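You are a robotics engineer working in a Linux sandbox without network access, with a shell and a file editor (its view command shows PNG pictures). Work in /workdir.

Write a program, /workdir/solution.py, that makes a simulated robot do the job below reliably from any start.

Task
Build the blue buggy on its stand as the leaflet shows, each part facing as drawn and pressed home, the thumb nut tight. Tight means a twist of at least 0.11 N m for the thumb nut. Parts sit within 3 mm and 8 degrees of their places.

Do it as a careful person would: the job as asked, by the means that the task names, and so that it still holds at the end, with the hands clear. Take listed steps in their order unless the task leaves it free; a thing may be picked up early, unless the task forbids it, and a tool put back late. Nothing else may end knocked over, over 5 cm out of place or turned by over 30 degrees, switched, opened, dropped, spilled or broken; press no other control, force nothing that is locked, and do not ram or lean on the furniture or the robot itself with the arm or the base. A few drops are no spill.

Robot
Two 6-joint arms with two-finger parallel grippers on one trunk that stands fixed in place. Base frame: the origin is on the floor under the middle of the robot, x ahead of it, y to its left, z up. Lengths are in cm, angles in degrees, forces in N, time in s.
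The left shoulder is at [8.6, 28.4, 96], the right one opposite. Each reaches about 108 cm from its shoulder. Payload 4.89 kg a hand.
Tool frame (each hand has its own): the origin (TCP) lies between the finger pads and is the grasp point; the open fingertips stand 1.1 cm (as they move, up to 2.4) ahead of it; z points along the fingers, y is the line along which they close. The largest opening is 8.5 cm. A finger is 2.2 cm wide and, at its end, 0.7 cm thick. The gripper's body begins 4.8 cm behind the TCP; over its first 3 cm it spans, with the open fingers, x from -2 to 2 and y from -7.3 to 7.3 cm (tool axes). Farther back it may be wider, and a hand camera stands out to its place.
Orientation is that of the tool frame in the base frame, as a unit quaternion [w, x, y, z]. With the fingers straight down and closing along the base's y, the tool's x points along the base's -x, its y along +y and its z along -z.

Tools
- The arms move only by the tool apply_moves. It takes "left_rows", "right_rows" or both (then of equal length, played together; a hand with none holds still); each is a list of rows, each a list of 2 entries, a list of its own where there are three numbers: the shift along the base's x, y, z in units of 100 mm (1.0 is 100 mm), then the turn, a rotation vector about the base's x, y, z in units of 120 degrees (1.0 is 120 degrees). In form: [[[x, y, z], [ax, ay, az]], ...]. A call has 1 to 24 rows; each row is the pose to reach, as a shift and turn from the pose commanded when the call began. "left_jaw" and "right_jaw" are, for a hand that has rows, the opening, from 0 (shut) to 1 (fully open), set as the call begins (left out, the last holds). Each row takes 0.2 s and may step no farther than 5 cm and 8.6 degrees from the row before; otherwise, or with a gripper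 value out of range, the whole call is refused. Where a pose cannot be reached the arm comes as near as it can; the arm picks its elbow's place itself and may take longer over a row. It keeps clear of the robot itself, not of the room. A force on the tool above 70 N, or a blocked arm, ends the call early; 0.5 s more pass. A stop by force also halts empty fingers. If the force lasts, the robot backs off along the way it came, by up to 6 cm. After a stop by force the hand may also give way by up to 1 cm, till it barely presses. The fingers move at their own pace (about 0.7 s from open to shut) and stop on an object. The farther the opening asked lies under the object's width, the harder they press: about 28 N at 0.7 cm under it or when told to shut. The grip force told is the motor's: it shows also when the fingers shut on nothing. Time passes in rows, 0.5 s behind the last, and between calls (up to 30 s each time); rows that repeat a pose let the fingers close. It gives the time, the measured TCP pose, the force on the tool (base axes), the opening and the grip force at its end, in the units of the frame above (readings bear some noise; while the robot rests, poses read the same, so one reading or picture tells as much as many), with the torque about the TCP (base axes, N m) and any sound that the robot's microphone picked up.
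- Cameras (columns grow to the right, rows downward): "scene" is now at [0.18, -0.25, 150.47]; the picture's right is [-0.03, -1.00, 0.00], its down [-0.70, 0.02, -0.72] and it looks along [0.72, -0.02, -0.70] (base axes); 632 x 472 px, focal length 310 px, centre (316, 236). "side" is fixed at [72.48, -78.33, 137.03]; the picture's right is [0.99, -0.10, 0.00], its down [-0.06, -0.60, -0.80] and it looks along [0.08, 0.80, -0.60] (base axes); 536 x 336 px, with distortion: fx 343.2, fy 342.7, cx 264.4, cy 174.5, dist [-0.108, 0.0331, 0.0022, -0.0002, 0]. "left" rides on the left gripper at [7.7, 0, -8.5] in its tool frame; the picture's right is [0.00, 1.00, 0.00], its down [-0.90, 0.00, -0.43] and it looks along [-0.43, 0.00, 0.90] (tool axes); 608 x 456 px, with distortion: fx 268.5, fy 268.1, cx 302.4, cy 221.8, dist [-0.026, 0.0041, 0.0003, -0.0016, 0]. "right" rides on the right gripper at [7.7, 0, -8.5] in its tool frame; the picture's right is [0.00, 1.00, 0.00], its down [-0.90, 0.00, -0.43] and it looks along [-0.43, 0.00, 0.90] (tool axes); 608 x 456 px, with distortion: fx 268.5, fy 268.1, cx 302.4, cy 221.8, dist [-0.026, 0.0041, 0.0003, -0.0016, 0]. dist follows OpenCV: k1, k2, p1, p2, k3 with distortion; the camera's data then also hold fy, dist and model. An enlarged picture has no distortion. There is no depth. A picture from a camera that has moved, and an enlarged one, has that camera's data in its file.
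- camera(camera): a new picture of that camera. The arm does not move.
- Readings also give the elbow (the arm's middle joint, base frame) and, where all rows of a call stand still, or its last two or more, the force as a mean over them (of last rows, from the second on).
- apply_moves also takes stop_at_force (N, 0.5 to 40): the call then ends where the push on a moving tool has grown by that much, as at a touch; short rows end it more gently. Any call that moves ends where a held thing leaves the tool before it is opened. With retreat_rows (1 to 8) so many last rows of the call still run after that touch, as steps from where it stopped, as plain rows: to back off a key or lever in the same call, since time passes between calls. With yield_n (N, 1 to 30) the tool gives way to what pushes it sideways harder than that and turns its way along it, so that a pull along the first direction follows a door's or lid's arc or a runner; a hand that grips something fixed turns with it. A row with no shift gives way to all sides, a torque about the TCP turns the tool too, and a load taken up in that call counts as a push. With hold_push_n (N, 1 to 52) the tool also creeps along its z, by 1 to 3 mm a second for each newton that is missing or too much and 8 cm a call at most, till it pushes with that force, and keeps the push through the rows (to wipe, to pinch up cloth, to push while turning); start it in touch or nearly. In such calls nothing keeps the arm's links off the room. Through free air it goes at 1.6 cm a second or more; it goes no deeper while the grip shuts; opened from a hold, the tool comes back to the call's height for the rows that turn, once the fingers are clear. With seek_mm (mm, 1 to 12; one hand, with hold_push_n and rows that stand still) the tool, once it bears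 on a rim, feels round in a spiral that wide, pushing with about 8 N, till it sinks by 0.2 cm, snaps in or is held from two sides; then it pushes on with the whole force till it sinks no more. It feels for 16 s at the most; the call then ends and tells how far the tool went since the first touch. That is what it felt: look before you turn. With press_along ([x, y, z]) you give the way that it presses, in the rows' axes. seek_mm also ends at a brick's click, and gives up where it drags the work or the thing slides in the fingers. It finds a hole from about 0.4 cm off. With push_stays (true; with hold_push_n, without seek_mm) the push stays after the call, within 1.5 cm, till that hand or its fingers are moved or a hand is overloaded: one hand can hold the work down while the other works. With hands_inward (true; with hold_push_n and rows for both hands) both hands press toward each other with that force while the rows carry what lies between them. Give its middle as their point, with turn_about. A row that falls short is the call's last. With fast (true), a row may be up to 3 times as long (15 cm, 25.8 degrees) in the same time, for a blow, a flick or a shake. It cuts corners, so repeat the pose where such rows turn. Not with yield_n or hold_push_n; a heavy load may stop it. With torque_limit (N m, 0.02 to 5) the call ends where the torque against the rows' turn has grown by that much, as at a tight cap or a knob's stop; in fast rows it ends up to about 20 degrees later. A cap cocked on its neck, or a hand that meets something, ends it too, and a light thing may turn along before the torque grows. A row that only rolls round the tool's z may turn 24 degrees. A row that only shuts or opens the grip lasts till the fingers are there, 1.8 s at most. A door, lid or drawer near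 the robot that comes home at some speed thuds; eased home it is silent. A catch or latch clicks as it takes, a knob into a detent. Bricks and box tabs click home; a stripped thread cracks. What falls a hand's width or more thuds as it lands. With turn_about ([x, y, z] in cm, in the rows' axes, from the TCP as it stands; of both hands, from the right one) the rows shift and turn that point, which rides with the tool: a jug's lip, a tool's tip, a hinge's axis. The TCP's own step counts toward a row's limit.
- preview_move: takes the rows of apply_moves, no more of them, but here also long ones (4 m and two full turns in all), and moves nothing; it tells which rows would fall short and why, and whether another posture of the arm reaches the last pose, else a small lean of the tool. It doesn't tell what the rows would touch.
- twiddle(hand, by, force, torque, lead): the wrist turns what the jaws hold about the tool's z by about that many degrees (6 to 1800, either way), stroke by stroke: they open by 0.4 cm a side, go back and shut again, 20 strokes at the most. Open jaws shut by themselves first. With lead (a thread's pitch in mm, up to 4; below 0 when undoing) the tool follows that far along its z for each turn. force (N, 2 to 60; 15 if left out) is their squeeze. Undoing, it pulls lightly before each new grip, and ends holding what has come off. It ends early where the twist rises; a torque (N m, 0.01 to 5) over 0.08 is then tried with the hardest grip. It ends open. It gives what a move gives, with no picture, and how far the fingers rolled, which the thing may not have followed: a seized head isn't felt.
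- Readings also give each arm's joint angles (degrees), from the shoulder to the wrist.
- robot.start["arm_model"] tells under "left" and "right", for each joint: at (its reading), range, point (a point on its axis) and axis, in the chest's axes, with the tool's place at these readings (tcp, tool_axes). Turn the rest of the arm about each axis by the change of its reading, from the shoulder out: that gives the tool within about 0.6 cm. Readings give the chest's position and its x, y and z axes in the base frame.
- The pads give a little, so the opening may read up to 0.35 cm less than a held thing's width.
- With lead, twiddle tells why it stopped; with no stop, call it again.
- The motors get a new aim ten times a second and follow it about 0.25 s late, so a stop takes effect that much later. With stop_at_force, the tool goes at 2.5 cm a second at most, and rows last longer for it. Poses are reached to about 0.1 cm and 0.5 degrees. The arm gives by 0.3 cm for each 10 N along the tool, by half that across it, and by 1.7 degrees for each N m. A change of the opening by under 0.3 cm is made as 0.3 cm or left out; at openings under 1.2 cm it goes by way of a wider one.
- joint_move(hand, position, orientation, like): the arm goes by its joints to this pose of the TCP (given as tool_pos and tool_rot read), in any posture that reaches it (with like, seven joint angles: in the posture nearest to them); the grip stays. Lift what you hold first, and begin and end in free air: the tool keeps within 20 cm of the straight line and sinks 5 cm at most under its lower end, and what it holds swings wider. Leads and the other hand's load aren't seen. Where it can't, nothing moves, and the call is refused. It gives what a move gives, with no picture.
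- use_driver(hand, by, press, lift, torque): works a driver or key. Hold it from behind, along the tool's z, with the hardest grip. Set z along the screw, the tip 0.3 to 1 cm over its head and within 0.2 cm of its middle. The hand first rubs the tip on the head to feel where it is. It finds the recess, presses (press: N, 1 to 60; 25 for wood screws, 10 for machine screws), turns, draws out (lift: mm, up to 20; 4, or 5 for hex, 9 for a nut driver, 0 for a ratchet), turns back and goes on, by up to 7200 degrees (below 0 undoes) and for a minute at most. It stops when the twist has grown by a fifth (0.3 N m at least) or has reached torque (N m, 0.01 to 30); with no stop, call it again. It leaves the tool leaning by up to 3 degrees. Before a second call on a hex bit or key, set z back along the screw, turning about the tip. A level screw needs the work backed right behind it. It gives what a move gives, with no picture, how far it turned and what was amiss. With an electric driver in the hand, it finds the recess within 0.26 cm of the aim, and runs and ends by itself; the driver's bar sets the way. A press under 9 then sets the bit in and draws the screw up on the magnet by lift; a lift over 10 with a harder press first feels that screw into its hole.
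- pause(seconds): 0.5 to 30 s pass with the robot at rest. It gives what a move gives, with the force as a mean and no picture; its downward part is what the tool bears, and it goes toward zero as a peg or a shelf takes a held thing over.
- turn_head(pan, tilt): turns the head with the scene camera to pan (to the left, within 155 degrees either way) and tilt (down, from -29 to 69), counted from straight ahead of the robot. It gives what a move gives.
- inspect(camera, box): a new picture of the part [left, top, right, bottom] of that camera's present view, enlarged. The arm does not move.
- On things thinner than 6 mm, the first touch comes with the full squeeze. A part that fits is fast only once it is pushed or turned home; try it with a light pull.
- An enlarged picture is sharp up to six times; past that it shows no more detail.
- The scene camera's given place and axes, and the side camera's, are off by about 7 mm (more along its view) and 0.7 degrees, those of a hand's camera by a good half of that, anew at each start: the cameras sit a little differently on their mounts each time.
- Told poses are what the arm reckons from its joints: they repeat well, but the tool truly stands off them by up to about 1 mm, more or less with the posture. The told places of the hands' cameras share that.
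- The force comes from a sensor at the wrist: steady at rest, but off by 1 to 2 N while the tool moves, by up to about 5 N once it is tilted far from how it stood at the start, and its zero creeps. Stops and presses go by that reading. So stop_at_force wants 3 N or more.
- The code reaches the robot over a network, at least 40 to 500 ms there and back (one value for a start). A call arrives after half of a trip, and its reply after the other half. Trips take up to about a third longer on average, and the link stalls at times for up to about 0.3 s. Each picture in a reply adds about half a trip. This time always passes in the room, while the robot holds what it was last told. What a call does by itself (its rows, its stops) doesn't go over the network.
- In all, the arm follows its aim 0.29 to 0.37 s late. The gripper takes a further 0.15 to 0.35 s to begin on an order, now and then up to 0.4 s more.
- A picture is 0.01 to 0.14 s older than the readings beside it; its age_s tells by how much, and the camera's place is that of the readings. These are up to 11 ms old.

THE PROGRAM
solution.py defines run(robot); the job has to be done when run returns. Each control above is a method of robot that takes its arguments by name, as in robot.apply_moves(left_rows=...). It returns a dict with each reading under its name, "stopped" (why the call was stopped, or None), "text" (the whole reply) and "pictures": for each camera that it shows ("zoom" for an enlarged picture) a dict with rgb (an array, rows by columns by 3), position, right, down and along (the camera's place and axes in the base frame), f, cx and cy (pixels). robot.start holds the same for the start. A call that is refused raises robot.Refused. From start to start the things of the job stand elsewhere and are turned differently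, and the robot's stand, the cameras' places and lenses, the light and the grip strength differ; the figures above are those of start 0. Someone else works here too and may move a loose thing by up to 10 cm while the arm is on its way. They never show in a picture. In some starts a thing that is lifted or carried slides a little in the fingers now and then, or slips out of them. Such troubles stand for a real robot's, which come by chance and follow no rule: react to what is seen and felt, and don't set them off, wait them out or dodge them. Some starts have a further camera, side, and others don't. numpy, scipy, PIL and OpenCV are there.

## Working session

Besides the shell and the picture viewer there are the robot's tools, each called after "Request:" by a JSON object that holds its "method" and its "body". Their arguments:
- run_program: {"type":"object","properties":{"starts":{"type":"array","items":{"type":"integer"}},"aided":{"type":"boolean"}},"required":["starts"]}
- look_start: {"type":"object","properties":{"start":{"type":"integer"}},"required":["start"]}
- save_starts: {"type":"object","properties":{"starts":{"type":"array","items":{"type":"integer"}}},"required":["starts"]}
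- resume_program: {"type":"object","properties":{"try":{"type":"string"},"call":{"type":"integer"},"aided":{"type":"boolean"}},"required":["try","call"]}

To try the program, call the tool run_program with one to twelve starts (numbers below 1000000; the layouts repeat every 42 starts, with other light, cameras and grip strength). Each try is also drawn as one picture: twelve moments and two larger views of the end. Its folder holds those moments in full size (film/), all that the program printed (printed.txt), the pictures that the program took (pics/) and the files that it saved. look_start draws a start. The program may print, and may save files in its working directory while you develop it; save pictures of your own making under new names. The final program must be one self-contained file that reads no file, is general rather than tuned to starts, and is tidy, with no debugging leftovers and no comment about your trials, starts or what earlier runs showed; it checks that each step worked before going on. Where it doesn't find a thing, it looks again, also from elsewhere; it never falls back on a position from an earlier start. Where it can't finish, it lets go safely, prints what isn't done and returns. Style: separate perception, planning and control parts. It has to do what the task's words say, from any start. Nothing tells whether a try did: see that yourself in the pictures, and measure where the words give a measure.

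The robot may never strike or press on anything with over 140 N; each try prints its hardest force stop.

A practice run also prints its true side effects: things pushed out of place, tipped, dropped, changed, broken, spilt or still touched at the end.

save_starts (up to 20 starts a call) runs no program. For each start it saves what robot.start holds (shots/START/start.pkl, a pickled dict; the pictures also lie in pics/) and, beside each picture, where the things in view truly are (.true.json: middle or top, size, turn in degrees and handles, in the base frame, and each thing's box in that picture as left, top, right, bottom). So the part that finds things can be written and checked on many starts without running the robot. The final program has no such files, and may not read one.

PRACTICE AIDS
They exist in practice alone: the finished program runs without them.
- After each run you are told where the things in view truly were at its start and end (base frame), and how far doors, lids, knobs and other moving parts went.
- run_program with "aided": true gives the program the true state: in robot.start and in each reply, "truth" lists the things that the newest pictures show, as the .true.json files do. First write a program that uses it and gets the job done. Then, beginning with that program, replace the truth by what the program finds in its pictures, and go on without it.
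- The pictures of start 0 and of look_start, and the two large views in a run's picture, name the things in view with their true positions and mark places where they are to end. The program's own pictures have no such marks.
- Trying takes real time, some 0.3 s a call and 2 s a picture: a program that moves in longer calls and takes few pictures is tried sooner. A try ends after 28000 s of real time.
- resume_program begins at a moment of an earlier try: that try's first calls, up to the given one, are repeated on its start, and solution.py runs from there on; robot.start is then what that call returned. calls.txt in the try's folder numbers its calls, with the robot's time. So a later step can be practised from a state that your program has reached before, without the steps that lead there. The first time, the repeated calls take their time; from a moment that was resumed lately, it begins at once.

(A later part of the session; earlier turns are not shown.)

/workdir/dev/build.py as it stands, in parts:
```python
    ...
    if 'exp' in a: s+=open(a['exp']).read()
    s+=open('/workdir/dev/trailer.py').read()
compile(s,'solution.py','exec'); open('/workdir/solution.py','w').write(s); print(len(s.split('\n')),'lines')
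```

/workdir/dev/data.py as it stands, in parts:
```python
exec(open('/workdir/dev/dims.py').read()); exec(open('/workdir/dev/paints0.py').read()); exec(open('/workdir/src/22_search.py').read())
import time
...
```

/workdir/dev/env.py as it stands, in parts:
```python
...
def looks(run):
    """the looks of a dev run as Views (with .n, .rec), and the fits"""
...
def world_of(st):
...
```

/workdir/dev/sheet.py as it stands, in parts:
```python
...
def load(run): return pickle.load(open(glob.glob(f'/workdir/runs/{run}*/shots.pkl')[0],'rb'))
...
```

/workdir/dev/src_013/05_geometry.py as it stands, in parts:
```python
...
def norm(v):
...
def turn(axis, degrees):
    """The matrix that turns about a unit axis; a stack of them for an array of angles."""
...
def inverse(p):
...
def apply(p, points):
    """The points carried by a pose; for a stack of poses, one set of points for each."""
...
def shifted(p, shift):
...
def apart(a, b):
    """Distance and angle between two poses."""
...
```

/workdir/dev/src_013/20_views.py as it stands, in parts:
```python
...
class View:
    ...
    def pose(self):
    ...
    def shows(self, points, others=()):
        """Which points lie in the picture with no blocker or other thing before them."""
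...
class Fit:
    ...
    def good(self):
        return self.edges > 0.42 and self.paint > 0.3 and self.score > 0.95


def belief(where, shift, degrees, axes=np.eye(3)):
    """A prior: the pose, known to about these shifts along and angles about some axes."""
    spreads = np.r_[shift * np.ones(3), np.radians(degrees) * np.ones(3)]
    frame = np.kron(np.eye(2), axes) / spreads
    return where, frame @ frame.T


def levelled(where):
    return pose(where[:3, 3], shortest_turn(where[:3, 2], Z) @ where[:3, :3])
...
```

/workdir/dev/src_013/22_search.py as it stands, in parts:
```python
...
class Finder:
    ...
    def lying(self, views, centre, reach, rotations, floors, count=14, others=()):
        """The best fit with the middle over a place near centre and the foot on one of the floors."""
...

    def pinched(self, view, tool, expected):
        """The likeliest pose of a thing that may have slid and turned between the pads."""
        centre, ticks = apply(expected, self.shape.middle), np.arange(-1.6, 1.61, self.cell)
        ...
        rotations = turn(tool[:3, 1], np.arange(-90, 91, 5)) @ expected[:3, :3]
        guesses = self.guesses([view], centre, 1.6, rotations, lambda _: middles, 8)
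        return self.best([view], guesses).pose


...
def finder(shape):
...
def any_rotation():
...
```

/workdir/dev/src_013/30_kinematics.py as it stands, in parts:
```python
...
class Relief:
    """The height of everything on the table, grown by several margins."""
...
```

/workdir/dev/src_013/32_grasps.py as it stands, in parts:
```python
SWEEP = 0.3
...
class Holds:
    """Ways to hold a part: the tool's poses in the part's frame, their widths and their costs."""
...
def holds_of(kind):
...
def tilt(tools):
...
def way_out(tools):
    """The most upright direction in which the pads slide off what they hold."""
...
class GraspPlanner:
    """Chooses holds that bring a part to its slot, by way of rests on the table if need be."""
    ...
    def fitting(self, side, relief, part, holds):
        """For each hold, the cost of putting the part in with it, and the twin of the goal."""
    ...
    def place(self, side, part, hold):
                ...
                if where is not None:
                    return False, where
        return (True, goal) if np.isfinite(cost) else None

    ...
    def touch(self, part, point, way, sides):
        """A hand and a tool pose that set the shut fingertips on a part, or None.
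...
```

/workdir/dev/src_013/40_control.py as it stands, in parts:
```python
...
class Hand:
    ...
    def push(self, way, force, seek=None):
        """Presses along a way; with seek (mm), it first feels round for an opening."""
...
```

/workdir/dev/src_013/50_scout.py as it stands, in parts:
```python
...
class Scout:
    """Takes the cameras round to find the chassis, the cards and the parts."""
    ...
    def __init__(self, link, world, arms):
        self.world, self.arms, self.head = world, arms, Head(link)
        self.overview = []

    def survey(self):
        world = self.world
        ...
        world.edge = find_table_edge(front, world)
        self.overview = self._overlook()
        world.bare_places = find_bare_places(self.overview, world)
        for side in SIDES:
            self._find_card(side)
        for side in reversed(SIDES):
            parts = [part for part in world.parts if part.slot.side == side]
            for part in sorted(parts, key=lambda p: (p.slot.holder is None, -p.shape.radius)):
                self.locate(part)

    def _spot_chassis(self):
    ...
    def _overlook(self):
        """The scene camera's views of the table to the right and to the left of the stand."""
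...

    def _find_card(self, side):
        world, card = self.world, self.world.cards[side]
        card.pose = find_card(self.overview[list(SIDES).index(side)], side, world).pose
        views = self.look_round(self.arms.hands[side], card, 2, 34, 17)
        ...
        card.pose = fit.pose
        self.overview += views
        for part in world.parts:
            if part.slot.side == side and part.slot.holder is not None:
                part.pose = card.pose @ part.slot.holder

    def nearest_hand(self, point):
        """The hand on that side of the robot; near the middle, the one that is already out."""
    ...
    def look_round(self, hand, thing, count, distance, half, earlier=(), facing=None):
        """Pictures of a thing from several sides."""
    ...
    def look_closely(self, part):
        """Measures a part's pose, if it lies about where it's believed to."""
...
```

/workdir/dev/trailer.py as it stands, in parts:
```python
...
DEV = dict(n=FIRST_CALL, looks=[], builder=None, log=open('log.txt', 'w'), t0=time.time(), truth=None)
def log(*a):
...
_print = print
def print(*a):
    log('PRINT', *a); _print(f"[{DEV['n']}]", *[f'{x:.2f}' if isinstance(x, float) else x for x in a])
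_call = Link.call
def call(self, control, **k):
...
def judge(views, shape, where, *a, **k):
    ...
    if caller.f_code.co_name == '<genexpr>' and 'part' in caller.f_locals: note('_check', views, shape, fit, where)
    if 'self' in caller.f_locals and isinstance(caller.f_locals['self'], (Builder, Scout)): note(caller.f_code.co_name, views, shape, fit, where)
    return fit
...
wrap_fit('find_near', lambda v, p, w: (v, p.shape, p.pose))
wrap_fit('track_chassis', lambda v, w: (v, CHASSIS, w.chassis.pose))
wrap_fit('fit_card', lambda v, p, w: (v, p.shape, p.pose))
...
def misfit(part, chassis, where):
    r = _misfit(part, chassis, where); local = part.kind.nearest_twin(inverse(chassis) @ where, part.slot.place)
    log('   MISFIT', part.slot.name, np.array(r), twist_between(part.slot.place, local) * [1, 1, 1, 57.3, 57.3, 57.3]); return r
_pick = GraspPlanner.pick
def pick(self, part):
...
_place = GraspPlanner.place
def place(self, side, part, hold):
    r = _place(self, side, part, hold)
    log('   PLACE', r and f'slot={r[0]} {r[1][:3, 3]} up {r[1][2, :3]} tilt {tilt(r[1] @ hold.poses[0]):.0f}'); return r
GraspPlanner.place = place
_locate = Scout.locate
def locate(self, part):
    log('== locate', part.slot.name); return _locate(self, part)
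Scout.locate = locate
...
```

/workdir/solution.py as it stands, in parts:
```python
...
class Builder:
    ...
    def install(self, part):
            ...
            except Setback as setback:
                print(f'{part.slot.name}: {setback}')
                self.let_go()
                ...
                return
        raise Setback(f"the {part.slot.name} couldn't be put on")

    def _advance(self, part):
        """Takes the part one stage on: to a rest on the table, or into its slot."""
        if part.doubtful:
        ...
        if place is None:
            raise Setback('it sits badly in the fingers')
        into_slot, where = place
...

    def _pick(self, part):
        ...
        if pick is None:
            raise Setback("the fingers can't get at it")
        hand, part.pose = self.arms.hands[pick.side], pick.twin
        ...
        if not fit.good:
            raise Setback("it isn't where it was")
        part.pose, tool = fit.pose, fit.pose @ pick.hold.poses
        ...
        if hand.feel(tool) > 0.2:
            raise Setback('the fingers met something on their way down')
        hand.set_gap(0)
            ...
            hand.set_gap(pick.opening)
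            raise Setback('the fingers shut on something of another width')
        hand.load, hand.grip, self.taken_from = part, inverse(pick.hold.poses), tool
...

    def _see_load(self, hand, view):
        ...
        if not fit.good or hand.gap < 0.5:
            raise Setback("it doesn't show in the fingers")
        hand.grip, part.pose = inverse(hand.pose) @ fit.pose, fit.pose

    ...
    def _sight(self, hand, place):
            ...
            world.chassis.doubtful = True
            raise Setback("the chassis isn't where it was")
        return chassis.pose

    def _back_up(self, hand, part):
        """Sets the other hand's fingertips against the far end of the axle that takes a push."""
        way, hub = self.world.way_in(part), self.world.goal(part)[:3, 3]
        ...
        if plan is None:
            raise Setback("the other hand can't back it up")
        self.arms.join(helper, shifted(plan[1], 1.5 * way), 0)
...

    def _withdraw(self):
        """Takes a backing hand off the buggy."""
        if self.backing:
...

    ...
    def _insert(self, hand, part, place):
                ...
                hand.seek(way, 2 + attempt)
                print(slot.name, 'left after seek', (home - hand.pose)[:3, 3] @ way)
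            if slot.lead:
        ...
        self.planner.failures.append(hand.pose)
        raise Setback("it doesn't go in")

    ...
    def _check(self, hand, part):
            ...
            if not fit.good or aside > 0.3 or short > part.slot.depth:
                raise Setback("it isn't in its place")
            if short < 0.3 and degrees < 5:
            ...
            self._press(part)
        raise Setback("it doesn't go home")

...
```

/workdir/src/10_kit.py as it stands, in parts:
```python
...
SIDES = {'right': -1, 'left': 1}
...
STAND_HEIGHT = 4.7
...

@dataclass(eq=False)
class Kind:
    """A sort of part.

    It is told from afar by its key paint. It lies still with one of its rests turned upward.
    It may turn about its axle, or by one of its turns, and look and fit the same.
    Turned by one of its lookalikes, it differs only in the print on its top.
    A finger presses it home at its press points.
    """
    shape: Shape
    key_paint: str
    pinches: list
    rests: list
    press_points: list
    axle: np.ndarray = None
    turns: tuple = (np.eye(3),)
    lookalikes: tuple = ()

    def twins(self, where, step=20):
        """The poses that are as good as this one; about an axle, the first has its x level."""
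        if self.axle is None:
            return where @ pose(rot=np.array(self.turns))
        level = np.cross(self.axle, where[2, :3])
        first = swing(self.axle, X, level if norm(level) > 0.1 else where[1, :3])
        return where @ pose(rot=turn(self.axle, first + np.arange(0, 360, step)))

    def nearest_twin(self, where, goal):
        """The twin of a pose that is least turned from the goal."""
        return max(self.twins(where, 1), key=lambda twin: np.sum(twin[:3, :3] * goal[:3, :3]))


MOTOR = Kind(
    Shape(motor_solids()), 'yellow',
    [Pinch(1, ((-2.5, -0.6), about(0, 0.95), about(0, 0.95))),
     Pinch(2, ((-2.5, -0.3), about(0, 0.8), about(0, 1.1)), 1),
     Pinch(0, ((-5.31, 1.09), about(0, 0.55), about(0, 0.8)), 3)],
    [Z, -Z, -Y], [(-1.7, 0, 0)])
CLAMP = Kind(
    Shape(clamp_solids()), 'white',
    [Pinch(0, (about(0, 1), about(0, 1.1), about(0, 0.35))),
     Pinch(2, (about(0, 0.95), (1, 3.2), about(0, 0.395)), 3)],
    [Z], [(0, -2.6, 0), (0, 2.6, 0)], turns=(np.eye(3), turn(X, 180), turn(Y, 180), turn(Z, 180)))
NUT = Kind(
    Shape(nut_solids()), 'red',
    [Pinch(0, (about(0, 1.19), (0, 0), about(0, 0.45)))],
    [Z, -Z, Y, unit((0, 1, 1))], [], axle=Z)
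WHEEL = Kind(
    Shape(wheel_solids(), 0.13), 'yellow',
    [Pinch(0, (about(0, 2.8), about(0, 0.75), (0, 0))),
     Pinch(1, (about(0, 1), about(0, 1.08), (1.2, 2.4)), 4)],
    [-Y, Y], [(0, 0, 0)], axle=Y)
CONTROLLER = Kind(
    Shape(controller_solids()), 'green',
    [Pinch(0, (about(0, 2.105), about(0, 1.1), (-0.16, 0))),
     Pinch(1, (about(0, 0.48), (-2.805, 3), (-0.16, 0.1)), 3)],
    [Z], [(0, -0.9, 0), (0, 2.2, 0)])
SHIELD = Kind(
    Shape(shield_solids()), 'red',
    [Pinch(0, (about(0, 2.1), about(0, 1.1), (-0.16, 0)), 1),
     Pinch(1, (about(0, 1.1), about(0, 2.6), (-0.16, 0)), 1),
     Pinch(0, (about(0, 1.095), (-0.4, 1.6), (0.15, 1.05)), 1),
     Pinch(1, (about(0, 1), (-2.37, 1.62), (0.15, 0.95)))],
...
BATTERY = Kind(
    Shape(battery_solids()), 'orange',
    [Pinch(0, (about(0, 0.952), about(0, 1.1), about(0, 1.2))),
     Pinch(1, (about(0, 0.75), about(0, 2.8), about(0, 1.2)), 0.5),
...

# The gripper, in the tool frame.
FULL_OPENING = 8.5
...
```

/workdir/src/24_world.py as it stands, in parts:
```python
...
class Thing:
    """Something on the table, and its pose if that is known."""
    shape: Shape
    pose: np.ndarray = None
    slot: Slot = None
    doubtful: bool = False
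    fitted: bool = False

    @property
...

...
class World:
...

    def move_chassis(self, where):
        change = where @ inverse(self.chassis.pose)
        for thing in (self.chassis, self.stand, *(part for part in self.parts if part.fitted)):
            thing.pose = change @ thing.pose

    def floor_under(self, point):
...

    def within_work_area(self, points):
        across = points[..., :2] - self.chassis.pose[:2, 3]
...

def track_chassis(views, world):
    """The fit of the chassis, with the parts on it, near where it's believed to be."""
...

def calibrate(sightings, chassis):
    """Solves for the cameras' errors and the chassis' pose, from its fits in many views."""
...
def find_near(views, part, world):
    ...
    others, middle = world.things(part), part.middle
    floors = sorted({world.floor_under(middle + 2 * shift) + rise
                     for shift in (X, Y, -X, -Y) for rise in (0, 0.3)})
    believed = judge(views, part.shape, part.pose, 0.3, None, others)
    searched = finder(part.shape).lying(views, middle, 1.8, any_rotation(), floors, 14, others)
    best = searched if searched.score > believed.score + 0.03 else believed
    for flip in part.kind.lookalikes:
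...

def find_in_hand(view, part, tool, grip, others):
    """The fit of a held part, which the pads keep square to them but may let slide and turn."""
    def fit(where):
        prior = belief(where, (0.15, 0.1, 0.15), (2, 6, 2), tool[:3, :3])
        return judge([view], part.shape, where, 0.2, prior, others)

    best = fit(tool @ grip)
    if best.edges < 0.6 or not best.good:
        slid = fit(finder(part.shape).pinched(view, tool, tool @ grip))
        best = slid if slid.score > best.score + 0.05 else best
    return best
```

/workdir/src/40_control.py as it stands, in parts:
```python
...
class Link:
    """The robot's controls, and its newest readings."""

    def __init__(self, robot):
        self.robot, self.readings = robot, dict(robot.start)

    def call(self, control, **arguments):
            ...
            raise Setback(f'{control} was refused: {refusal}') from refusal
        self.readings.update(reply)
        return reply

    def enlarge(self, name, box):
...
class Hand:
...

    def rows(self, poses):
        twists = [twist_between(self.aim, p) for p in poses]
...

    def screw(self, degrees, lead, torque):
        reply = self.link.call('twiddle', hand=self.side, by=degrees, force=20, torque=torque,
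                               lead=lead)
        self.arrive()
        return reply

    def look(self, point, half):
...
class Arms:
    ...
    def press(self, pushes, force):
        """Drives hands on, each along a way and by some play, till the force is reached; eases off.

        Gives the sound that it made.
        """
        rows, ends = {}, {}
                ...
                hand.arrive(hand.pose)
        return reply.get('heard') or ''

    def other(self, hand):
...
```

View /workdir/v.png

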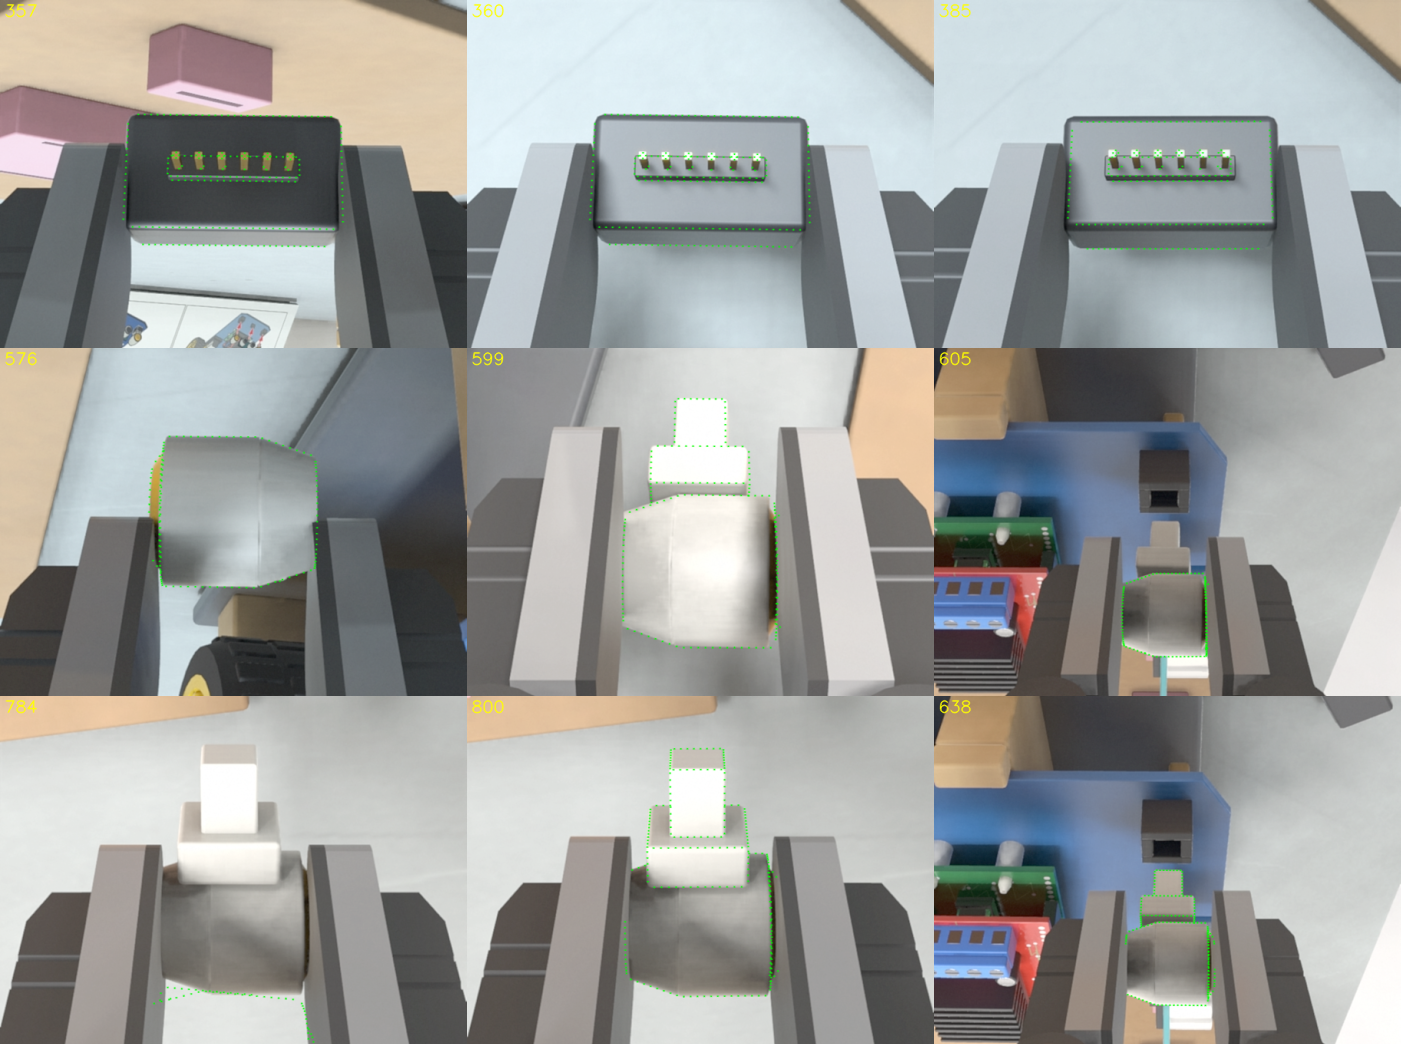

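```bash
cd /workdir && cat > src/52_build.py <<'EOF'


class Carrier:
    """Takes parts up, watches how they sit in the fingers, and lays them down."""

    CLEARANCE = 3.5

    def __init__(self, world, arms, planner):
        self.world, self.arms, self.planner = world, arms, planner
        self.taken_from = None

    def pick(self, part):
        """Gives the hand that holds the part."""
        pick = self.planner.pick(part)
        if pick is None:
            raise Setback("the fingers can't get at it")
        hand, part.pose = self.arms.hands[pick.side], pick.twin
        tool = part.pose @ pick.hold.poses
        out = way_out(tool)
        self.arms.travel(hand, shifted(tool, self.CLEARANCE * out), pick.opening)
        view = hand.look(part.middle, part.shape.radius + 1.5)
        fit = judge([view], part.shape, part.pose, 0.3, belief(part.pose, 0.1, 2),
                    self.world.things(part))
        if not fit.confirmed:
            raise Setback("it isn't where it was")
        part.pose, tool = fit.pose, fit.pose @ pick.hold.poses
        self.planner.failures.append(tool)
        hand.glide(shifted(tool, 2.4 * out))
        if hand.feel(tool) > 0.2:
            raise Setback('the fingers met something on their way down')
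        hand.set_gap(0)
        if not -0.45 < hand.gap - pick.hold.widths < 0.25:
            hand.set_gap(pick.opening)
            raise Setback('the fingers shut on something of another width')
        hand.load, hand.grip, self.taken_from = part, inverse(pick.hold.poses), tool
        hand.glide(shifted(tool, self.CLEARANCE * out))
        self.see_load(hand)
        self.planner.failures.pop()
        return hand

    def see_load(self, hand, view=None):
        """Measures how the part sits in the fingers; gives whether it has slid in them."""
        part = hand.load
        part.pose = hand.pose @ hand.grip
        view = view or hand.look(part.middle, part.shape.radius + 1.5)
        fit = find_in_hand(view, part, hand.pose, hand.grip, self.world.things(part))
        if fit.edges < 0.45 or hand.gap < 0.5:
            raise Setback("it doesn't show in the fingers")
        distance, degrees = apart(hand.pose @ hand.grip, fit.pose)
        hand.grip, part.pose = inverse(hand.pose) @ fit.pose, fit.pose
        return distance > 0.25 or degrees > 5

    def carry(self, hand):
        """Brings the held part before its next place; gives its pose there, and if that's its slot."""
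        part = hand.load
        for _ in range(5):
            place = self.planner.place(hand.side, part, hand.grip, hand.gap)
            if place is None:
                break
            where, in_slot = place
            back = -self.world.way_in(part) * part.slot.hover if in_slot else 2 * Z
            self.arms.travel(hand, shifted(where, back) @ inverse(hand.grip))
            if not self.see_load(hand):
                return place
        raise Setback('it sits badly in the fingers')

    def lay_down(self, hand, where):
        hand.glide(shifted(where, Z) @ inverse(hand.grip))
        hand.feel(where @ inverse(hand.grip), 3, 0.15)
        self.release(hand)

    def release(self, hand):
        part, hand.load = hand.load, None
        part.pose = hand.pose @ hand.grip
        hand.set_gap(hand.gap + 2 * SWEEP + 0.2)
        self.lift_off(hand)

    def lift_off(self, hand):
        hand.glide(shifted(hand.pose, self.CLEARANCE * way_out(hand.pose)))

    def put_back(self, hand):
        """Returns what a hand holds to where it was taken from; notes where a lost part fell."""
        part = hand.load
        hand.set_gap(0)
        if hand.gap < 0.5:
            hand.load, part.pose = None, hand.pose @ hand.grip
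            drop = part.middle[2] - self.world.floor_under(part.middle) - 1
            part.pose = shifted(part.pose, -drop * Z)
            return
        self.arms.travel(hand, shifted(self.taken_from, self.CLEARANCE * way_out(self.taken_from)))
        hand.feel(self.taken_from, 3, 0.2)
        self.release(hand)


class Fitter:
    """Puts held parts into their slots, drives them home and checks them."""

    SEATING_FORCE, SNAP_FORCES = 10, (12, 22, 32)
    NUT_TORQUE = 0.17

    def __init__(self, link, world, arms, planner, scout, carrier):
        self.link, self.world, self.arms = link, world, arms
        self.planner, self.scout, self.carrier = planner, scout, carrier
        self.backing = None

    def insert(self, hand, where):
        """Feels the held part into its slot, drives it home and lets go of it."""
        part, slot = hand.load, hand.load.slot
        place, snaps = inverse(self.world.chassis.pose) @ where, self.link.snaps
        if slot.sideways:
            self._back_up(hand, part)
        for width in (2, 3, 4, 5):
            chassis = self._line_up(hand, place)
            way, home = self.world.way_in(part), chassis @ place @ inverse(hand.grip)
            hand.glide(shifted(home, -way * (slot.depth + 0.3)))
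            hand.feel(home, 4, 0.12)
            print(slot.name, 'left', hand.short_of(home, way))
            if hand.short_of(home, way) > min(slot.bite + 0.15, slot.depth - 0.15):
                hand.seek(way, width)
                print(slot.name, 'left after seek', hand.short_of(home, way))
            if hand.short_of(home, way) < slot.bite + 0.25:
                if slot.lead:
                    hand.load, part.pose = None, hand.pose @ hand.grip
                    return self._tighten(hand, part)
                self._drive(hand, part, home, snaps)
                if part.fast and slot.snaps or self._has_entered(hand, chassis):
                    return self.carrier.release(hand)
            hand.glide(shifted(home, -way * slot.hover))
        self.planner.failures.append(home)
        raise Setback("it doesn't go in")

    def _line_up(self, hand, place):
        """Measures the held part and the chassis in one picture; gives the chassis' pose."""
        part, world = hand.load, self.world
        for _ in range(3):
            view = hand.look(apply(world.chassis.pose @ place, part.shape.middle),
                             part.shape.radius + 3.5)
            self.carrier.see_load(hand, view)
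            chassis = judge([view], CHASSIS, world.chassis.pose, 0.3,
                            belief(world.chassis.pose, 0.15, 0.3), world.things(world.chassis), 1200)
            if chassis.edges < 0.42:
                world.chassis.doubtful = True
                raise Setback("the chassis isn't where it was")
            hover = shifted(chassis.pose @ place, -world.way_in(part) * part.slot.hover)
            if apart(part.pose, hover)[0] < 0.3 and apart(part.pose, hover)[1] < 3:
                break
            hand.glide(hover @ inverse(hand.grip))
        return chassis.pose

    def _has_entered(self, hand, chassis):
        part = hand.load
        view = hand.look(apply(hand.pose @ hand.grip, part.shape.middle), part.shape.radius + 2)
        fit = find_in_hand(view, part, hand.pose, hand.grip, self.world.things(part))
        if fit.confirmed:
            hand.grip = inverse(hand.pose) @ fit.pose
        return misfit(part, chassis, hand.pose @ hand.grip)[0] < part.slot.depth - 0.2

    def _drive(self, hand, part, home, snaps):
        """Presses a part home, harder and harder till a snap is heard, if it's one that snaps."""
        way = self.world.way_in(part)
        for force in self.SNAP_FORCES if part.slot.snaps else [self.SEATING_FORCE]:
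            pushes = [(hand, way, max(hand.short_of(home, way), 0))]
            self.arms.press(pushes + [(self.backing, -way, 0)] if self.backing else pushes, force)
            part.fast = self.link.snaps > snaps or not part.slot.snaps
            print(part.slot.name, 'force', force, part.fast, 'left', hand.short_of(home, way))
            if part.fast:
                return

    def _tighten(self, hand, part):
        """Screws on the nut that the fingers stand round."""
        for _ in range(6):
            part.fast = hand.screw(1800, part.slot.lead, self.NUT_TORQUE)
            if part.fast:
                break
        self.carrier.lift_off(hand)

    def _back_up(self, hand, part):
        """Sets the other hand's fingertips against the far end of the axle that takes a push."""
        way, hub = self.world.way_in(part), self.world.goal(part)[:3, 3]
        on_axle = [p for p in self.world.parts if p.fitted and p.kind in (MOTOR, WHEEL)]
        far = max(on_axle, key=lambda p: (p.pose[:3, 3] - hub) @ way)
        helper = self.arms.other(hand)
        plan = self.planner.touch(far, np.zeros(3), -way, [helper.side])
        if plan is None:
            raise Setback("the other hand can't back it up")
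        self.arms.join(helper, shifted(plan[1], 1.5 * way), 0)
        self.backing = helper
        helper.feel(shifted(plan[1], -0.1 * way), 3, 0.1)

    def withdraw(self):
        """Takes a backing hand off the buggy."""
        if self.backing:
            helper, self.backing = self.backing, None
            helper.glide(shifted(helper.pose, 2 * SIDES[helper.side] * self.world.chassis.pose[:3, 1]))
            self.arms.park(helper)

    def check(self, part):
        """Looks whether a part is home; where it's nearly so, drives it on and looks again."""
        for tries_left in (2, 1, 0):
            self.withdraw()
            short, aside, degrees = self.scout.inspect(part)
            if aside > 0.4 or short > part.slot.depth + 0.3:
                raise Setback("it isn't in its place")
            if short < 0.17 and degrees < 5 and part.fast or \
                    not tries_left and np.hypot(short, aside) < 0.25 and degrees < 7:
                part.fitted = True
                return
            if tries_left:
                (self._retighten if part.slot.lead else self._press)(part)
        raise Setback("it doesn't go home")

    def _press(self, part):
        """Presses on a part with the shut fingertips."""
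        way, snaps = self.world.way_in(part), self.link.snaps
        sides = [part.slot.side] if part.slot.sideways else list(SIDES)
        was_fast = part.fast
        for point in part.kind.press_points:
            plan = self.planner.touch(part, np.array(point), way, sides)
            if plan is not None:
                hand, tool = self.arms.hands[plan[0]], plan[1]
                self.arms.travel(hand, shifted(tool, -1.2 * way), 0)
                if part.slot.sideways:
                    self._back_up(hand, part)
                hand.feel(shifted(tool, 0.3 * way), 4, 0.15)
                self._drive(hand, part, shifted(tool, part.slot.bite * way), snaps)
                hand.glide(shifted(tool, -1.2 * way))
        part.fast |= was_fast

    def _retighten(self, part):
        side, tool, opening = self.planner.regrip(part)
        hand = self.arms.hands[side]
        self.arms.travel(hand, shifted(tool, 2 * Z), opening)
        if hand.feel(tool) > 0.2:
            raise Setback('the fingers met something on their way down')
        self._tighten(hand, part)


class Builder:
    """Puts the parts on, one after the other."""

    ATTEMPTS = 16

    def __init__(self, robot):
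        link, self.world = Link(robot), World()
        self.arms = Arms(link, self.world)
        planner = GraspPlanner(self.world, {side: h.arm for side, h in self.arms.hands.items()})
        self.scout = Scout(link, self.world, self.arms)
        self.carrier = Carrier(self.world, self.arms, planner)
        self.fitter = Fitter(link, self.world, self.arms, planner, self.scout, self.carrier)

    def install(self, part):
        for _ in range(self.ATTEMPTS):
            try:
                self.let_go()
                self._advance(part)
            except Setback as setback:
                print(f'{part.slot.name}: {setback}')
            if part.fitted:
                return
            part.doubtful = True
        raise Setback(f"the {part.slot.name} couldn't be put on")

    def _advance(self, part):
        """Takes the part one stage on: to a rest on the table, or into its slot."""
        if self.world.chassis.doubtful:
            self.scout.locate_chassis()
        if part.doubtful:
            self.scout.locate(part)
        short, aside, degrees = misfit(part, self.world.chassis.pose, part.pose)
        if short > part.slot.depth - 0.1 or aside > 0.4 or degrees > 15:
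            hand = self.carrier.pick(part)
            where, in_slot = self.carrier.carry(hand)
            if not in_slot:
                return self.carrier.lay_down(hand, where)
            self.fitter.insert(hand, where)
        self.fitter.check(part)

    def let_go(self):
        """Takes the hands off the buggy, and has them lay down what they hold."""
        self.fitter.withdraw()
        for hand in self.arms.hands.values():
            if hand.load:
                self.carrier.put_back(hand)


def run(robot):
    builder = Builder(robot)
    try:
        builder.scout.survey()
        for part in builder.world.parts:
            builder.install(part)
    except Setback as setback:
        print(f'Stopped: {setback}.')
    for step in (builder.let_go, builder.arms.park_both):
        try:
            step()
        except Setback as setback:
            print(f'While clearing the hands: {setback}.')
    missing = [part.slot.name for part in builder.world.parts if not part.fitted]
    print(f"Not done: {', '.join(missing)}." if missing else 'The buggy is built.')
EOF
python3 - <<'EOF'
def sub(p,*pairs):
    s=open(p).read()
    for a,b in pairs:
        assert s.count(a)==1,(p,a,s.count(a))
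        s=s.replace(a,b)
    open(p,'w').write(s)
open('/workdir/dev/ed.py','w').write('''def sub(p,*pairs):
    p='/workdir/'+p; s=open(p).read()
    for a,b in pairs:
        assert s.count(a)==1,(p,a,s.count(a))
        s=s.replace(a,b)
    open(p,'w').write(s)
def between(p,a,b,new):
    p='/workdir/'+p; s=open(p).read(); i=s.index(a); j=s.index(b,i) if b else len(s)
    open(p,'w').write(s[:i]+new+s[j:])
''')
import sys; sys.path.insert(0,'dev'); from ed import *
between('src/10_kit.py','@dataclass(eq=False)\nclass Slot:','# The gripper, in the tool frame.','''@dataclass(eq=False)
class Slot:
    """A place on the chassis, and the part for it.

    The part goes in along the way, for the depth; over the last of that, the bite, it has to be
    pressed till it snaps, or screwed on with a lead (mm).
    It comes with the card on one side, in a holder at a known pose on it, or loose.
    """
    name: str
    kind: Kind
    place: np.ndarray
    depth: float
    bite: float
    side: str
    holder: np.ndarray = None
    way: np.ndarray = field(default_factory=lambda: -Z)
    lead: float = 0.0

    @property
    def sideways(self):
        return self.way[2] == 0

    @property
    def snaps(self):
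        return self.bite > 0 and not self.lead

    @property
    def hover(self):
        """How far from home the part is held to be lined up."""
        return self.depth + 1.1


OVER = turn(X, 180)
SLOTS = [
    Slot('right motor', MOTOR, pose((5.01, -3.75, 1.1)), 0.68, 0, 'right', pose((9, -5.25, 1.7))),
    Slot('left motor', MOTOR, pose((5.01, 3.75, 1.1), OVER), 0.68, 0, 'left',
         pose((9, 5.25, 1.7), OVER)),
    Slot('motor clamp', CLAMP, pose((3.9, 0, 2.6)), 1.8, 0, 'left', pose((-8.2, 3.5, 1.8))),
    Slot('thumb nut', NUT, pose((3.9, 0, 4)), 1.0, 0.38, 'right', lead=0.8),
    Slot('right wheel', WHEEL, pose((5.01, -6.24, 1.1)), 0.95, 0.25, 'right',
         pose((7, 4.5, 3.4)), Y),
    Slot('left wheel', WHEEL, pose((5.01, 6.24, 1.1), OVER), 0.95, 0.25, 'left',
         pose((7, -4.5, 3.4), OVER), -Y),
    Slot('controller', CONTROLLER, pose((-3.7, 0, 0.96)), 0.5, 0.15, 'left', pose((-0.8, 5, 1.86))),
    Slot('driver shield', SHIELD, pose((-3.7, 0, 2.25)), 0.6, 0.42, 'right'),
    Slot('battery pack', BATTERY, pose((8.3, 0, 1.4)), 1.2, 0.22, 'right'),
    Slot('receiver', RECEIVER, pose((0.5, 0, 2.14)), 0.6, 0.3, 'right'),
    Slot('distance sensor', SENSOR, pose((-8.5, 0, 2.15)), 0.6, 0.22, 'left'),
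    Slot('right lamp', LAMP, pose((-8.595, -3.8, 2.25)), 0.8, 0.35, 'right'),
    Slot('left lamp', LAMP, pose((-8.595, 3.8, 2.25)), 0.8, 0.35, 'left'),
]


''')
sub('src/20_views.py',('''        return self.edges > 0.42 and self.paint > 0.3 and self.score > 0.95
''','''        return self.edges > 0.42 and self.paint > 0.3 and self.score > 0.95

    @property
    def confirmed(self):
        """Whether it bears out an expected pose; for that the edges do, where glare spoils colours."""
        return self.good or self.edges > 0.6 and self.seen > 50

    @property
    def evidence(self):
        return (self.edges - 0.35) * self.seen
'''))
sub('src/22_search.py',('''    def pinched(self, view, tool, expected):
        """The likeliest pose of a thing''','''    def pinched(self, view, tool, expected):
        """Likely poses of a thing'''),('''        guesses = self.guesses([view], centre, 1.6, rotations, lambda _: middles, 8)
        return self.best([view], guesses).pose
''','''        return self.guesses([view], centre, 1.6, rotations, lambda _: middles, 10)
'''))
between('src/24_world.py','def find_in_hand(',None,'''def find_in_hand(view, part, tool, grip, others):
    """The fit of a held part, which the pads keep square to them but may let slide and turn."""
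    def fit(where, spread):
        prior = belief(where, (spread, 0.1, spread), (2, 40 * spread, 2), tool[:3, :3])
        return judge([view], part.shape, where, 0.2, prior, others)

    best = fit(tool @ grip, 0.15)
    if best.edges < 0.75:
        guesses = finder(part.shape).pinched(view, tool, tool @ grip)
        slid = max((fit(guess, 0.5) for guess in [best.pose, *guesses]), key=lambda f: f.evidence)
        slid = fit(slid.pose, 0.5)
        best = slid if slid.evidence > 1.2 * best.evidence + 3 else best
    return best


def misfit(part, chassis, where):
    """How far a part stands short of its place, how far aside, and by what angle it's turned."""
    place = part.slot.place
    local = part.kind.nearest_twin(inverse(chassis) @ where, place)
    offset = apply(place, part.shape.middle) - apply(local, part.shape.middle)
    return offset @ part.slot.way, norm(np.cross(offset, part.slot.way)), apart(local, place)[1]
''')
between('src/24_world.py','def track_chassis(','def calibrate(','''def track_chassis(views, world, reach):
    """The fit of the chassis, with the parts on it, within reach of where it's believed to be."""
    believed = world.chassis.pose

    def fit(where):
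        change = where @ inverse(believed)
        others = [(part.shape, change @ part.pose if part.fitted else part.pose)
                  for part in world.parts if part.pose is not None]
        return judge(views, CHASSIS, where, 0.3, belief(where, 0.5, 1), others, 1200)

    best = fit(believed)
    if best.edges < 0.55:
        rotations = turn(Z, np.arange(-3 * reach, 3 * reach + 1, 2)) @ believed[:3, :3]
        found = finder(CHASSIS).lying(views, world.chassis.middle, reach, rotations,
                                      believed[2, 3] + np.array([-0.3, 0.1]), 4)
        best = max(best, fit(best.pose), fit(found.pose), key=lambda f: f.evidence)
    return best


''')
sub('src/24_world.py',('''    """Something on the table, and its pose if that is known."""''','''    """Something on the table, and its pose if that is known.

    A part is fast once it has snapped in or is tight, and fitted once it has been checked.
    """'''),('''    fitted: bool = False
''','''    fast: bool = False
    fitted: bool = False
'''),('''    def move_chassis(self, where):
        change = where @ inverse(self.chassis.pose)
''','''    def move_chassis(self, where):
        """Moves the buggy and its stand over the table."""
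        where = levelled(shifted(where, Z * (self.chassis.pose - where)[2, 3]))
        change = where @ inverse(self.chassis.pose)
'''),('''    def within_work_area(''','''    def floors_near(self, point):
        """The heights at which a thing near a place may rest."""
        if np.all(abs(apply(inverse(self.chassis.pose), point)[:2]) < (11, 7)):
            return self.level + np.arange(0, STAND_HEIGHT + 4.5, 0.35)
        return sorted({self.floor_under(point + 2 * shift) + rise
                       for shift in (X, Y, -X, -Y) for rise in (0, 0.3)})

    def within_work_area('''),('''    floors = sorted({world.floor_under(middle + 2 * shift) + rise
                     for shift in (X, Y, -X, -Y) for rise in (0, 0.3)})
''',''),('''any_rotation(), floors, 14, others)''','''any_rotation(),
                                        world.floors_near(middle), 14, others)'''))
sub('src/32_grasps.py',('''    def place(self, side, part, hold):
        """Where a held part should go: whether into its slot, and its pose there; or None."""
        relief = Relief(self.world, part)
''','''    def regrip(self, part):
        """A hand, a tool pose and an opening that stand the fingers round a part in its slot."""
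        relief, holds = Relief(self.world, part), holds_of(part.kind)
        costs, goals = self.fitting(part.slot.side, relief, part, holds)
        best = costs.argmin()
        tool = part.kind.nearest_twin(part.pose, goals[best]) @ holds.poses[best]
        return part.slot.side, tool, holds.widths[best] + 1.2

    def place(self, side, part, grip, gap):
        """Where a held part should go: its pose there, and whether that's its slot; or None."""
        relief = Relief(self.world, part)
        hold = Holds(inverse(grip)[None], np.array([round(gap, 1)]), np.zeros(1))
'''),('return False, where','return where, False'),('return (True, goal) if','return (goal, True) if'))
sub('src/40_control.py',('''    """The robot's controls, and its newest readings."""''','''    """The robot's controls, its newest readings, and how many snaps it has heard."""'''),
('''self.robot, self.readings = robot, dict(robot.start)''','''self.robot, self.readings, self.snaps = robot, dict(robot.start), 0'''),
('''        self.readings.update(reply)
''','''        self.readings.update(reply)
        self.snaps += any(sound in str(reply.get('heard')) for sound in ('snap', 'click'))
'''),('''    def screw(self, degrees, lead, torque):
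''','''    def screw(self, degrees, lead, torque):
        """Turns what the fingers stand round; gives whether the twist rose to the torque."""
'''),('''        self.arrive()
        return reply
''','''        self.arrive()
        return 'torque asked' in str(reply['stopped'])
'''),('''    def rows(self, poses):''','''    def short_of(self, goal, way):
        return (goal - self.pose)[:3, 3] @ way

    def rows(self, poses):'''),('''eases off.

        Gives the sound that it made.
        """''','''eases off."""'''),('''        return reply.get('heard') or ''
''',''))
between('src/50_scout.py','    def locate(self, part):',None,'''    def _look_about(self, where):
        """Wide views of the place where a part was last known to be."""
        spot = Thing(NUT.shape, where)
        return self.look_round(self.nearest_hand(spot.middle), spot, 2, 33, 16)

    def locate(self, part, overview=()):
        """Finds a loose part: where it's believed to be, else wherever its like shows."""
        last, side, tried = part.pose, part.slot.side, []
        if last is not None and self.look_closely(part):
            return
        other = next(s for s in SIDES if s != side)
        for take_views in (lambda: overview, lambda: () if last is None else self._look_about(last),
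                           self._overlook, partial(self._sweep, side), partial(self._sweep, other)):
            fits = find_loose(take_views(), part, self.world)
            fits.sort(key=lambda fit: -fit.score - 0.5 * (
                SIDES[side] * (fit.pose[1, 3] - self.world.chassis.pose[1, 3]) > 0))
            for fit in [f for f in fits if all(apart(f.pose, t)[0] > 1.5 for t in tried)][:3]:
                tried.append(fit.pose)
                part.pose = fit.pose
                if self.look_closely(part):
                    return
        raise Setback(f"the {part.slot.name} isn't to be found")

    def locate_chassis(self):
        chassis = self.world.chassis
        for hand in self.arms.hands.values():
            fit = track_chassis(self.look_round(hand, chassis, 2, 32, 18), self.world, 11)
            if fit.edges > 0.45:
                self.world.move_chassis(fit.pose)
                chassis.doubtful = False
                return
        raise Setback("the chassis isn't to be found")

    def inspect(self, part):
        """Measures how a part that has been put into its slot sits there."""
        world = self.world
        views = self.look_round(self.nearest_hand(part.middle), part, 2, 23, part.shape.radius + 4)
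        chassis = track_chassis(views, world, 2.5)
        if chassis.edges < 0.45:
            world.chassis.doubtful = True
            raise Setback("the chassis isn't where it was")
        goal = chassis.pose @ part.slot.place
        distance, degrees = apart(goal, world.goal(part))
        if distance > 0.25 or degrees > 1.5:
            world.move_chassis(chassis.pose)
        fit = max((judge(views, part.shape, start, 0.3, belief(start, 0.5, 8), world.things(part))
                   for start in (part.pose, part.kind.nearest_twin(goal, part.pose))),
                  key=lambda fit: fit.evidence)
        if not fit.confirmed:
            raise Setback("it doesn't show in its place")
        part.pose = fit.pose
        return misfit(part, chassis.pose, fit.pose)
''')
sub('src/50_scout.py',('''        self.overview = []

''','''
'''),('''        self.overview = self._overlook()
        world.bare_places = find_bare_places(self.overview, world)
        for side in SIDES:
            self._find_card(side)
''','''        overview = self._overlook()
        world.bare_places = find_bare_places(overview, world)
        for side, view in zip(SIDES, overview[:2]):
            overview += self._find_card(side, view)
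'''),('''                self.locate(part)
''','''                self.locate(part, overview)
'''),('''    def _find_card(self, side):
''','''    def _find_card(self, side, overview):
        """Finds a card and the holders on it; gives the hand camera's views of it."""
'''),('self.overview[list(SIDES).index(side)], side','overview, side'),('''        self.overview += views
''',''),('''card.pose @ part.slot.holder
''','''card.pose @ part.slot.holder
        return views
'''))
sub('dev/trailer.py',("lambda v, w: (v, CHASSIS","lambda v, w, r: (v, CHASSIS"),("(Builder, Scout)","(Carrier, Fitter, Scout)"),
('''def place(self, side, part, hold):
    r = _place(self, side, part, hold)
    log('   PLACE', r and f'slot={r[0]} {r[1][:3, 3]} up {r[1][2, :3]} tilt {tilt(r[1] @ hold.poses[0]):.0f}'); return r''','''def place(self, side, part, grip, gap):
    r = _place(self, side, part, grip, gap)
    log('   PLACE', r and f'slot={r[1]} {r[0][:3, 3]} up {r[0][2, :3]} tilt {tilt(r[0] @ inverse(grip)):.0f}'); return r'''),
('''def locate(self, part):
    log('== locate', part.slot.name); return _locate(self, part)''','''def locate(self, part, *a):
    log('== locate', part.slot.name); return _locate(self, part, *a)'''),
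('''    log('   MISFIT',''','''    if r[1] < 3: log('   MISFIT','''),(''' * [1, 1, 1, 57.3, 57.3, 57.3]); return r''',''' * [1, 1, 1, 57.3, 57.3, 57.3])
    return r'''),
('''    log('PRINT', *a); _print(f"[{DEV['n']}]", *[f'{x:.2f}' if isinstance(x, float) else x for x in a])''','''    log('PRINT', *a)
    if len(a) == 1 or a[0] == 'GAVE UP': _print(f"[{DEV['n']}]", *[f'{x:.2f}' if isinstance(x, float) else x for x in a])'''))
EOF
cat > dev/h1.py <<'EOF'
# in-hand fits under made-up slides
import sys; sys.path.insert(0,'/workdir/dev')
from env import *
rng=np.random.default_rng(0)
for run in sys.argv[1:]:
    V,F=looks(run); done={}
    for ns,s,l,T in F:
        if l!='find_in_hand': continue
        v=V[ns[0]]; r=v.rec; w=world_of(r['state']); part=next(p for p in w.parts if p.slot.name==r['load'])
        if done.get(part.slot.name,0)>=5: continue
        done[part.slot.name]=done.get(part.slot.name,0)+1
        tool,grip=r['tool'],r['grip']; t=time.time()
        base=find_in_hand(v,part,tool,grip,w.things(part)); t=time.time()-t; out=[]
        g0=inverse(tool)@base.pose
        for k in range(6):
            sh=rng.uniform(-.8,.8,3)*[1,0,1]*(k%3!=1)*(.3 if k>2 else 1); a=rng.uniform(-30,30)*(k%3!=0)*(.4 if k>2 else 1)
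            g=pose(sh+Z*1.5)@pose(rot=turn(Y,a))@pose(-Z*1.5)@g0
            f=find_in_hand(v,part,tool,g,w.things(part)); tw=part.kind.nearest_twin(f.pose,base.pose)
            out.append('%.2f/%.0f'%apart(tw,base.pose))
        print(ns[0],s,'e%.2f n%d'%(base.edges,base.seen),'moved %.2f/%.0f'%apart(tool@grip,base.pose),'%.1fs'%t,out,flush=True)
EOF
python3 dev/h1.py 012 015
```

```text
121 motor e0.80 n211 moved 0.05/1 0.3s ['0.05/1', '0.41/9', '1.79/18', '0.06/4', '0.02/0', '0.22/4']
125 motor e0.84 n211 moved 0.01/0 0.0s ['0.08/1', '0.11/3', '1.50/20', '0.08/0', '0.07/1', '0.06/1']
129 motor e0.81 n195 moved 0.02/0 0.0s ['0.24/3', '1.37/16', '4.71/76', '0.08/2', '0.04/2', '0.04/2']
146 motor e0.73 n223 moved 0.82/2 0.4s ['0.04/0', '0.01/1', '1.44/15', '0.06/0', '1.43/12', '0.55/10']
150 motor e0.74 n210 moved 0.02/1 0.4s ['1.66/8', '0.18/6', '0.18/6', '0.19/3', '0.01/0', '0.11/7']
154 motor e0.78 n187 moved 0.04/1 0.0s ['0.08/1', '0.82/17', '0.22/17', '0.19/1', '0.02/0', '0.03/6']
167 clamp e0.80 n241 moved 0.02/0 0.0s ['0.62/7', '0.01/1', '0.01/0', '0.04/0', '0.06/0', '0.16/0']
171 clamp e0.83 n297 moved 0.03/0 0.0s ['0.26/2', '0.01/0', '0.01/0', '0.11/1', '0.01/0', '0.07/0']
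175 clamp e0.85 n270 moved 0.01/0 0.0s ['0.24/2', '0.02/0', '0.01/0', '0.07/0', '0.00/0', '0.00/0']
189 nut e0.90 n148 moved 0.03/0 0.0s ['0.11/1', '0.48/3', '0.23/2', '0.02/0', '0.01/1', '0.03/2']
193 nut e0.86 n146 moved 0.01/0 0.0s ['0.03/0', '0.00/0', '0.17/1', '0.10/1', '0.05/1', '0.06/2']
212 wheel e0.70 n368 moved 0.06/0 0.7s ['0.03/0', '0.01/0', '0.01/0', '0.01/0', '0.01/0', '0.04/0']
216 wheel e0.68 n382 moved 0.01/0 0.6s ['0.05/1', '0.01/0', '0.00/0', '0.07/1', '0.01/0', '0.08/1']
220 wheel e0.69 n84 moved 0.01/1 0.5s ['0.02/1', '0.08/2', '2.47/15', '0.14/1', '0.05/3', '0.02/1']
214 wheel e0.69 n375 moved 0.02/0 0.5s ['0.00/0', '0.00/0', '0.00/0', '0.07/0', '0.05/2', '0.05/2']
221 wheel e0.65 n375 moved 0.01/0 0.6s ['0.01/0', '1.86/37', '0.01/0', '0.05/0', '0.00/0', '0.00/0']
227 wheel e0.59 n283 moved 0.01/0 0.6s ['0.01/0', '0.01/0', '2.07/35', '0.04/0', '0.04/0', '0.02/0']
248 wheel e0.72 n365 moved 0.09/0 0.6s ['0.06/5', '0.04/0', '0.51/14', '0.00/0', '0.01/0', '0.01/0']
255 wheel e0.65 n380 moved 0.03/0 0.7s ['0.30/13', '1.76/104', '2.70/49', '0.02/0', '0.02/1', '0.01/0']
260 wheel e0.65 n380 moved 0.01/0 0.7s ['0.01/0', '0.02/1', '0.03/0', '0.03/0', '0.01/0', '0.07/1']
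279 controller e0.69 n400 moved 0.04/0 0.4s ['0.06/0', '0.00/0', '0.25/2', '0.00/0', '0.09/3', '0.17/1']
283 controller e0.69 n400 moved 0.01/0 0.5s ['0.00/0', '0.01/0', '1.34/1', '0.00/0', '0.02/0', '0.03/0']
289 controller e0.69 n372 moved 0.01/0 0.5s ['1.90/9', '0.17/7', '0.81/119', '0.05/0', '0.01/0', '0.01/0']
306 shield e0.69 n360 moved 0.07/0 0.4s ['0.00/0', '0.03/3', '1.27/1', '0.00/0', '0.00/0', '0.30/6']
311 shield e0.69 n360 moved 0.01/0 0.5s ['0.25/5', '0.06/6', '0.00/0', '0.17/1', '0.01/0', '0.07/1']
317 shield e0.70 n345 moved 0.02/1 0.4s ['0.53/11', '0.09/6', '0.61/25', '0.08/0', '0.06/6', '0.14/4']
333 pack e0.76 n144 moved 0.07/1 0.0s ['1.54/61', '0.06/1', '0.54/5', '0.09/0', '0.03/0', '0.05/1']
337 pack e0.85 n150 moved 0.07/0 0.0s ['0.09/1', '0.03/0', '0.02/0', '0.05/0', '0.01/1', '0.21/1']
342 pack e0.85 n128 moved 0.02/0 0.0s ['0.96/3', '0.38/10', '0.00/0', '0.15/1', '0.10/2', '0.13/1']
357 receiver e0.81 n199 moved 0.02/1 0.0s ['1.72/76', '0.09/1', '0.16/0', '0.08/0', '0.10/7', '0.12/1']
360 receiver e0.81 n199 moved 0.01/0 0.0s ['1.04/15', '1.21/3', '0.44/5', '0.69/5', '0.12/8', '1.51/4']
382 receiver e0.80 n200 moved 0.03/2 0.0s ['0.16/1', '1.03/7', '0.75/14', '0.10/1', '0.21/9', '0.30/1']
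385 receiver e0.82 n200 moved 0.00/0 0.0s ['1.03/3', '0.22/12', '0.99/3', '0.19/1', '0.04/0', '0.23/1']
406 receiver e0.82 n200 moved 0.03/0 0.0s ['0.13/0', '0.64/13', '0.60/13', '0.11/1', '0.02/0', '0.11/0']
550 sensor e0.78 n378 moved 0.03/0 0.0s ['0.00/0', '0.01/0', '0.00/0', '0.00/0', '0.02/0', '0.01/0']
554 sensor e0.79 n379 moved 0.01/0 0.0s ['0.13/1', '0.01/0', '0.01/0', '0.03/0', '0.00/0', '0.04/0']
559 sensor e0.82 n340 moved 0.01/0 0.0s ['0.00/0', '0.01/0', '0.00/0', '0.04/0', '0.02/0', '0.03/1']
576 lamp e0.83 n118 moved 0.01/0 0.0s ['0.10/0', '0.02/18', '0.72/32', '0.05/1', '0.15/5', '0.11/4']
599 lamp e0.74 n163 moved 0.07/1 0.3s ['0.06/76', '0.58/3', '0.14/4', '0.21/1', '0.02/3', '0.01/11']
605 lamp e0.79 n163 moved 0.01/0 0.0s ['0.06/0', '0.92/38', '0.12/46', '0.05/0', '0.01/4', '0.19/1']
632 lamp e0.78 n167 moved 0.04/1 0.0s ['0.46/45', '0.55/2', '0.01/1', '0.06/0', '0.01/1', '0.01/8']
638 lamp e0.78 n167 moved 0.00/0 0.0s ['0.62/3', '0.91/4', '0.21/38', '0.05/1', '0.01/0', '0.15/3']
784 lamp e0.79 n214 moved 0.02/0 0.0s ['0.16/1', '0.10/17', '0.09/1', '0.19/1', '0.09/3', '0.02/1']
800 lamp e0.78 n213 moved 0.04/0 0.0s ['0.50/4', '0.03/1', '0.28/2', '0.01/0', '0.01/0', '0.02/2']
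815 lamp e0.79 n238 moved 0.03/0 0.0s ['0.07/1', '0.16/2', '0.40/3', '0.19/1', '0.01/0', '0.32/3']
831 lamp e0.80 n171 moved 0.03/0 0.0s ['0.22/0', '0.01/0', '0.04/0', '0.12/1', '0.01/0', '0.64/4']
847 lamp e0.80 n200 moved 0.09/1 0.0s ['0.25/1', '0.07/1', '0.09/10', '0.02/0', '0.10/1', '0.06/0']
```

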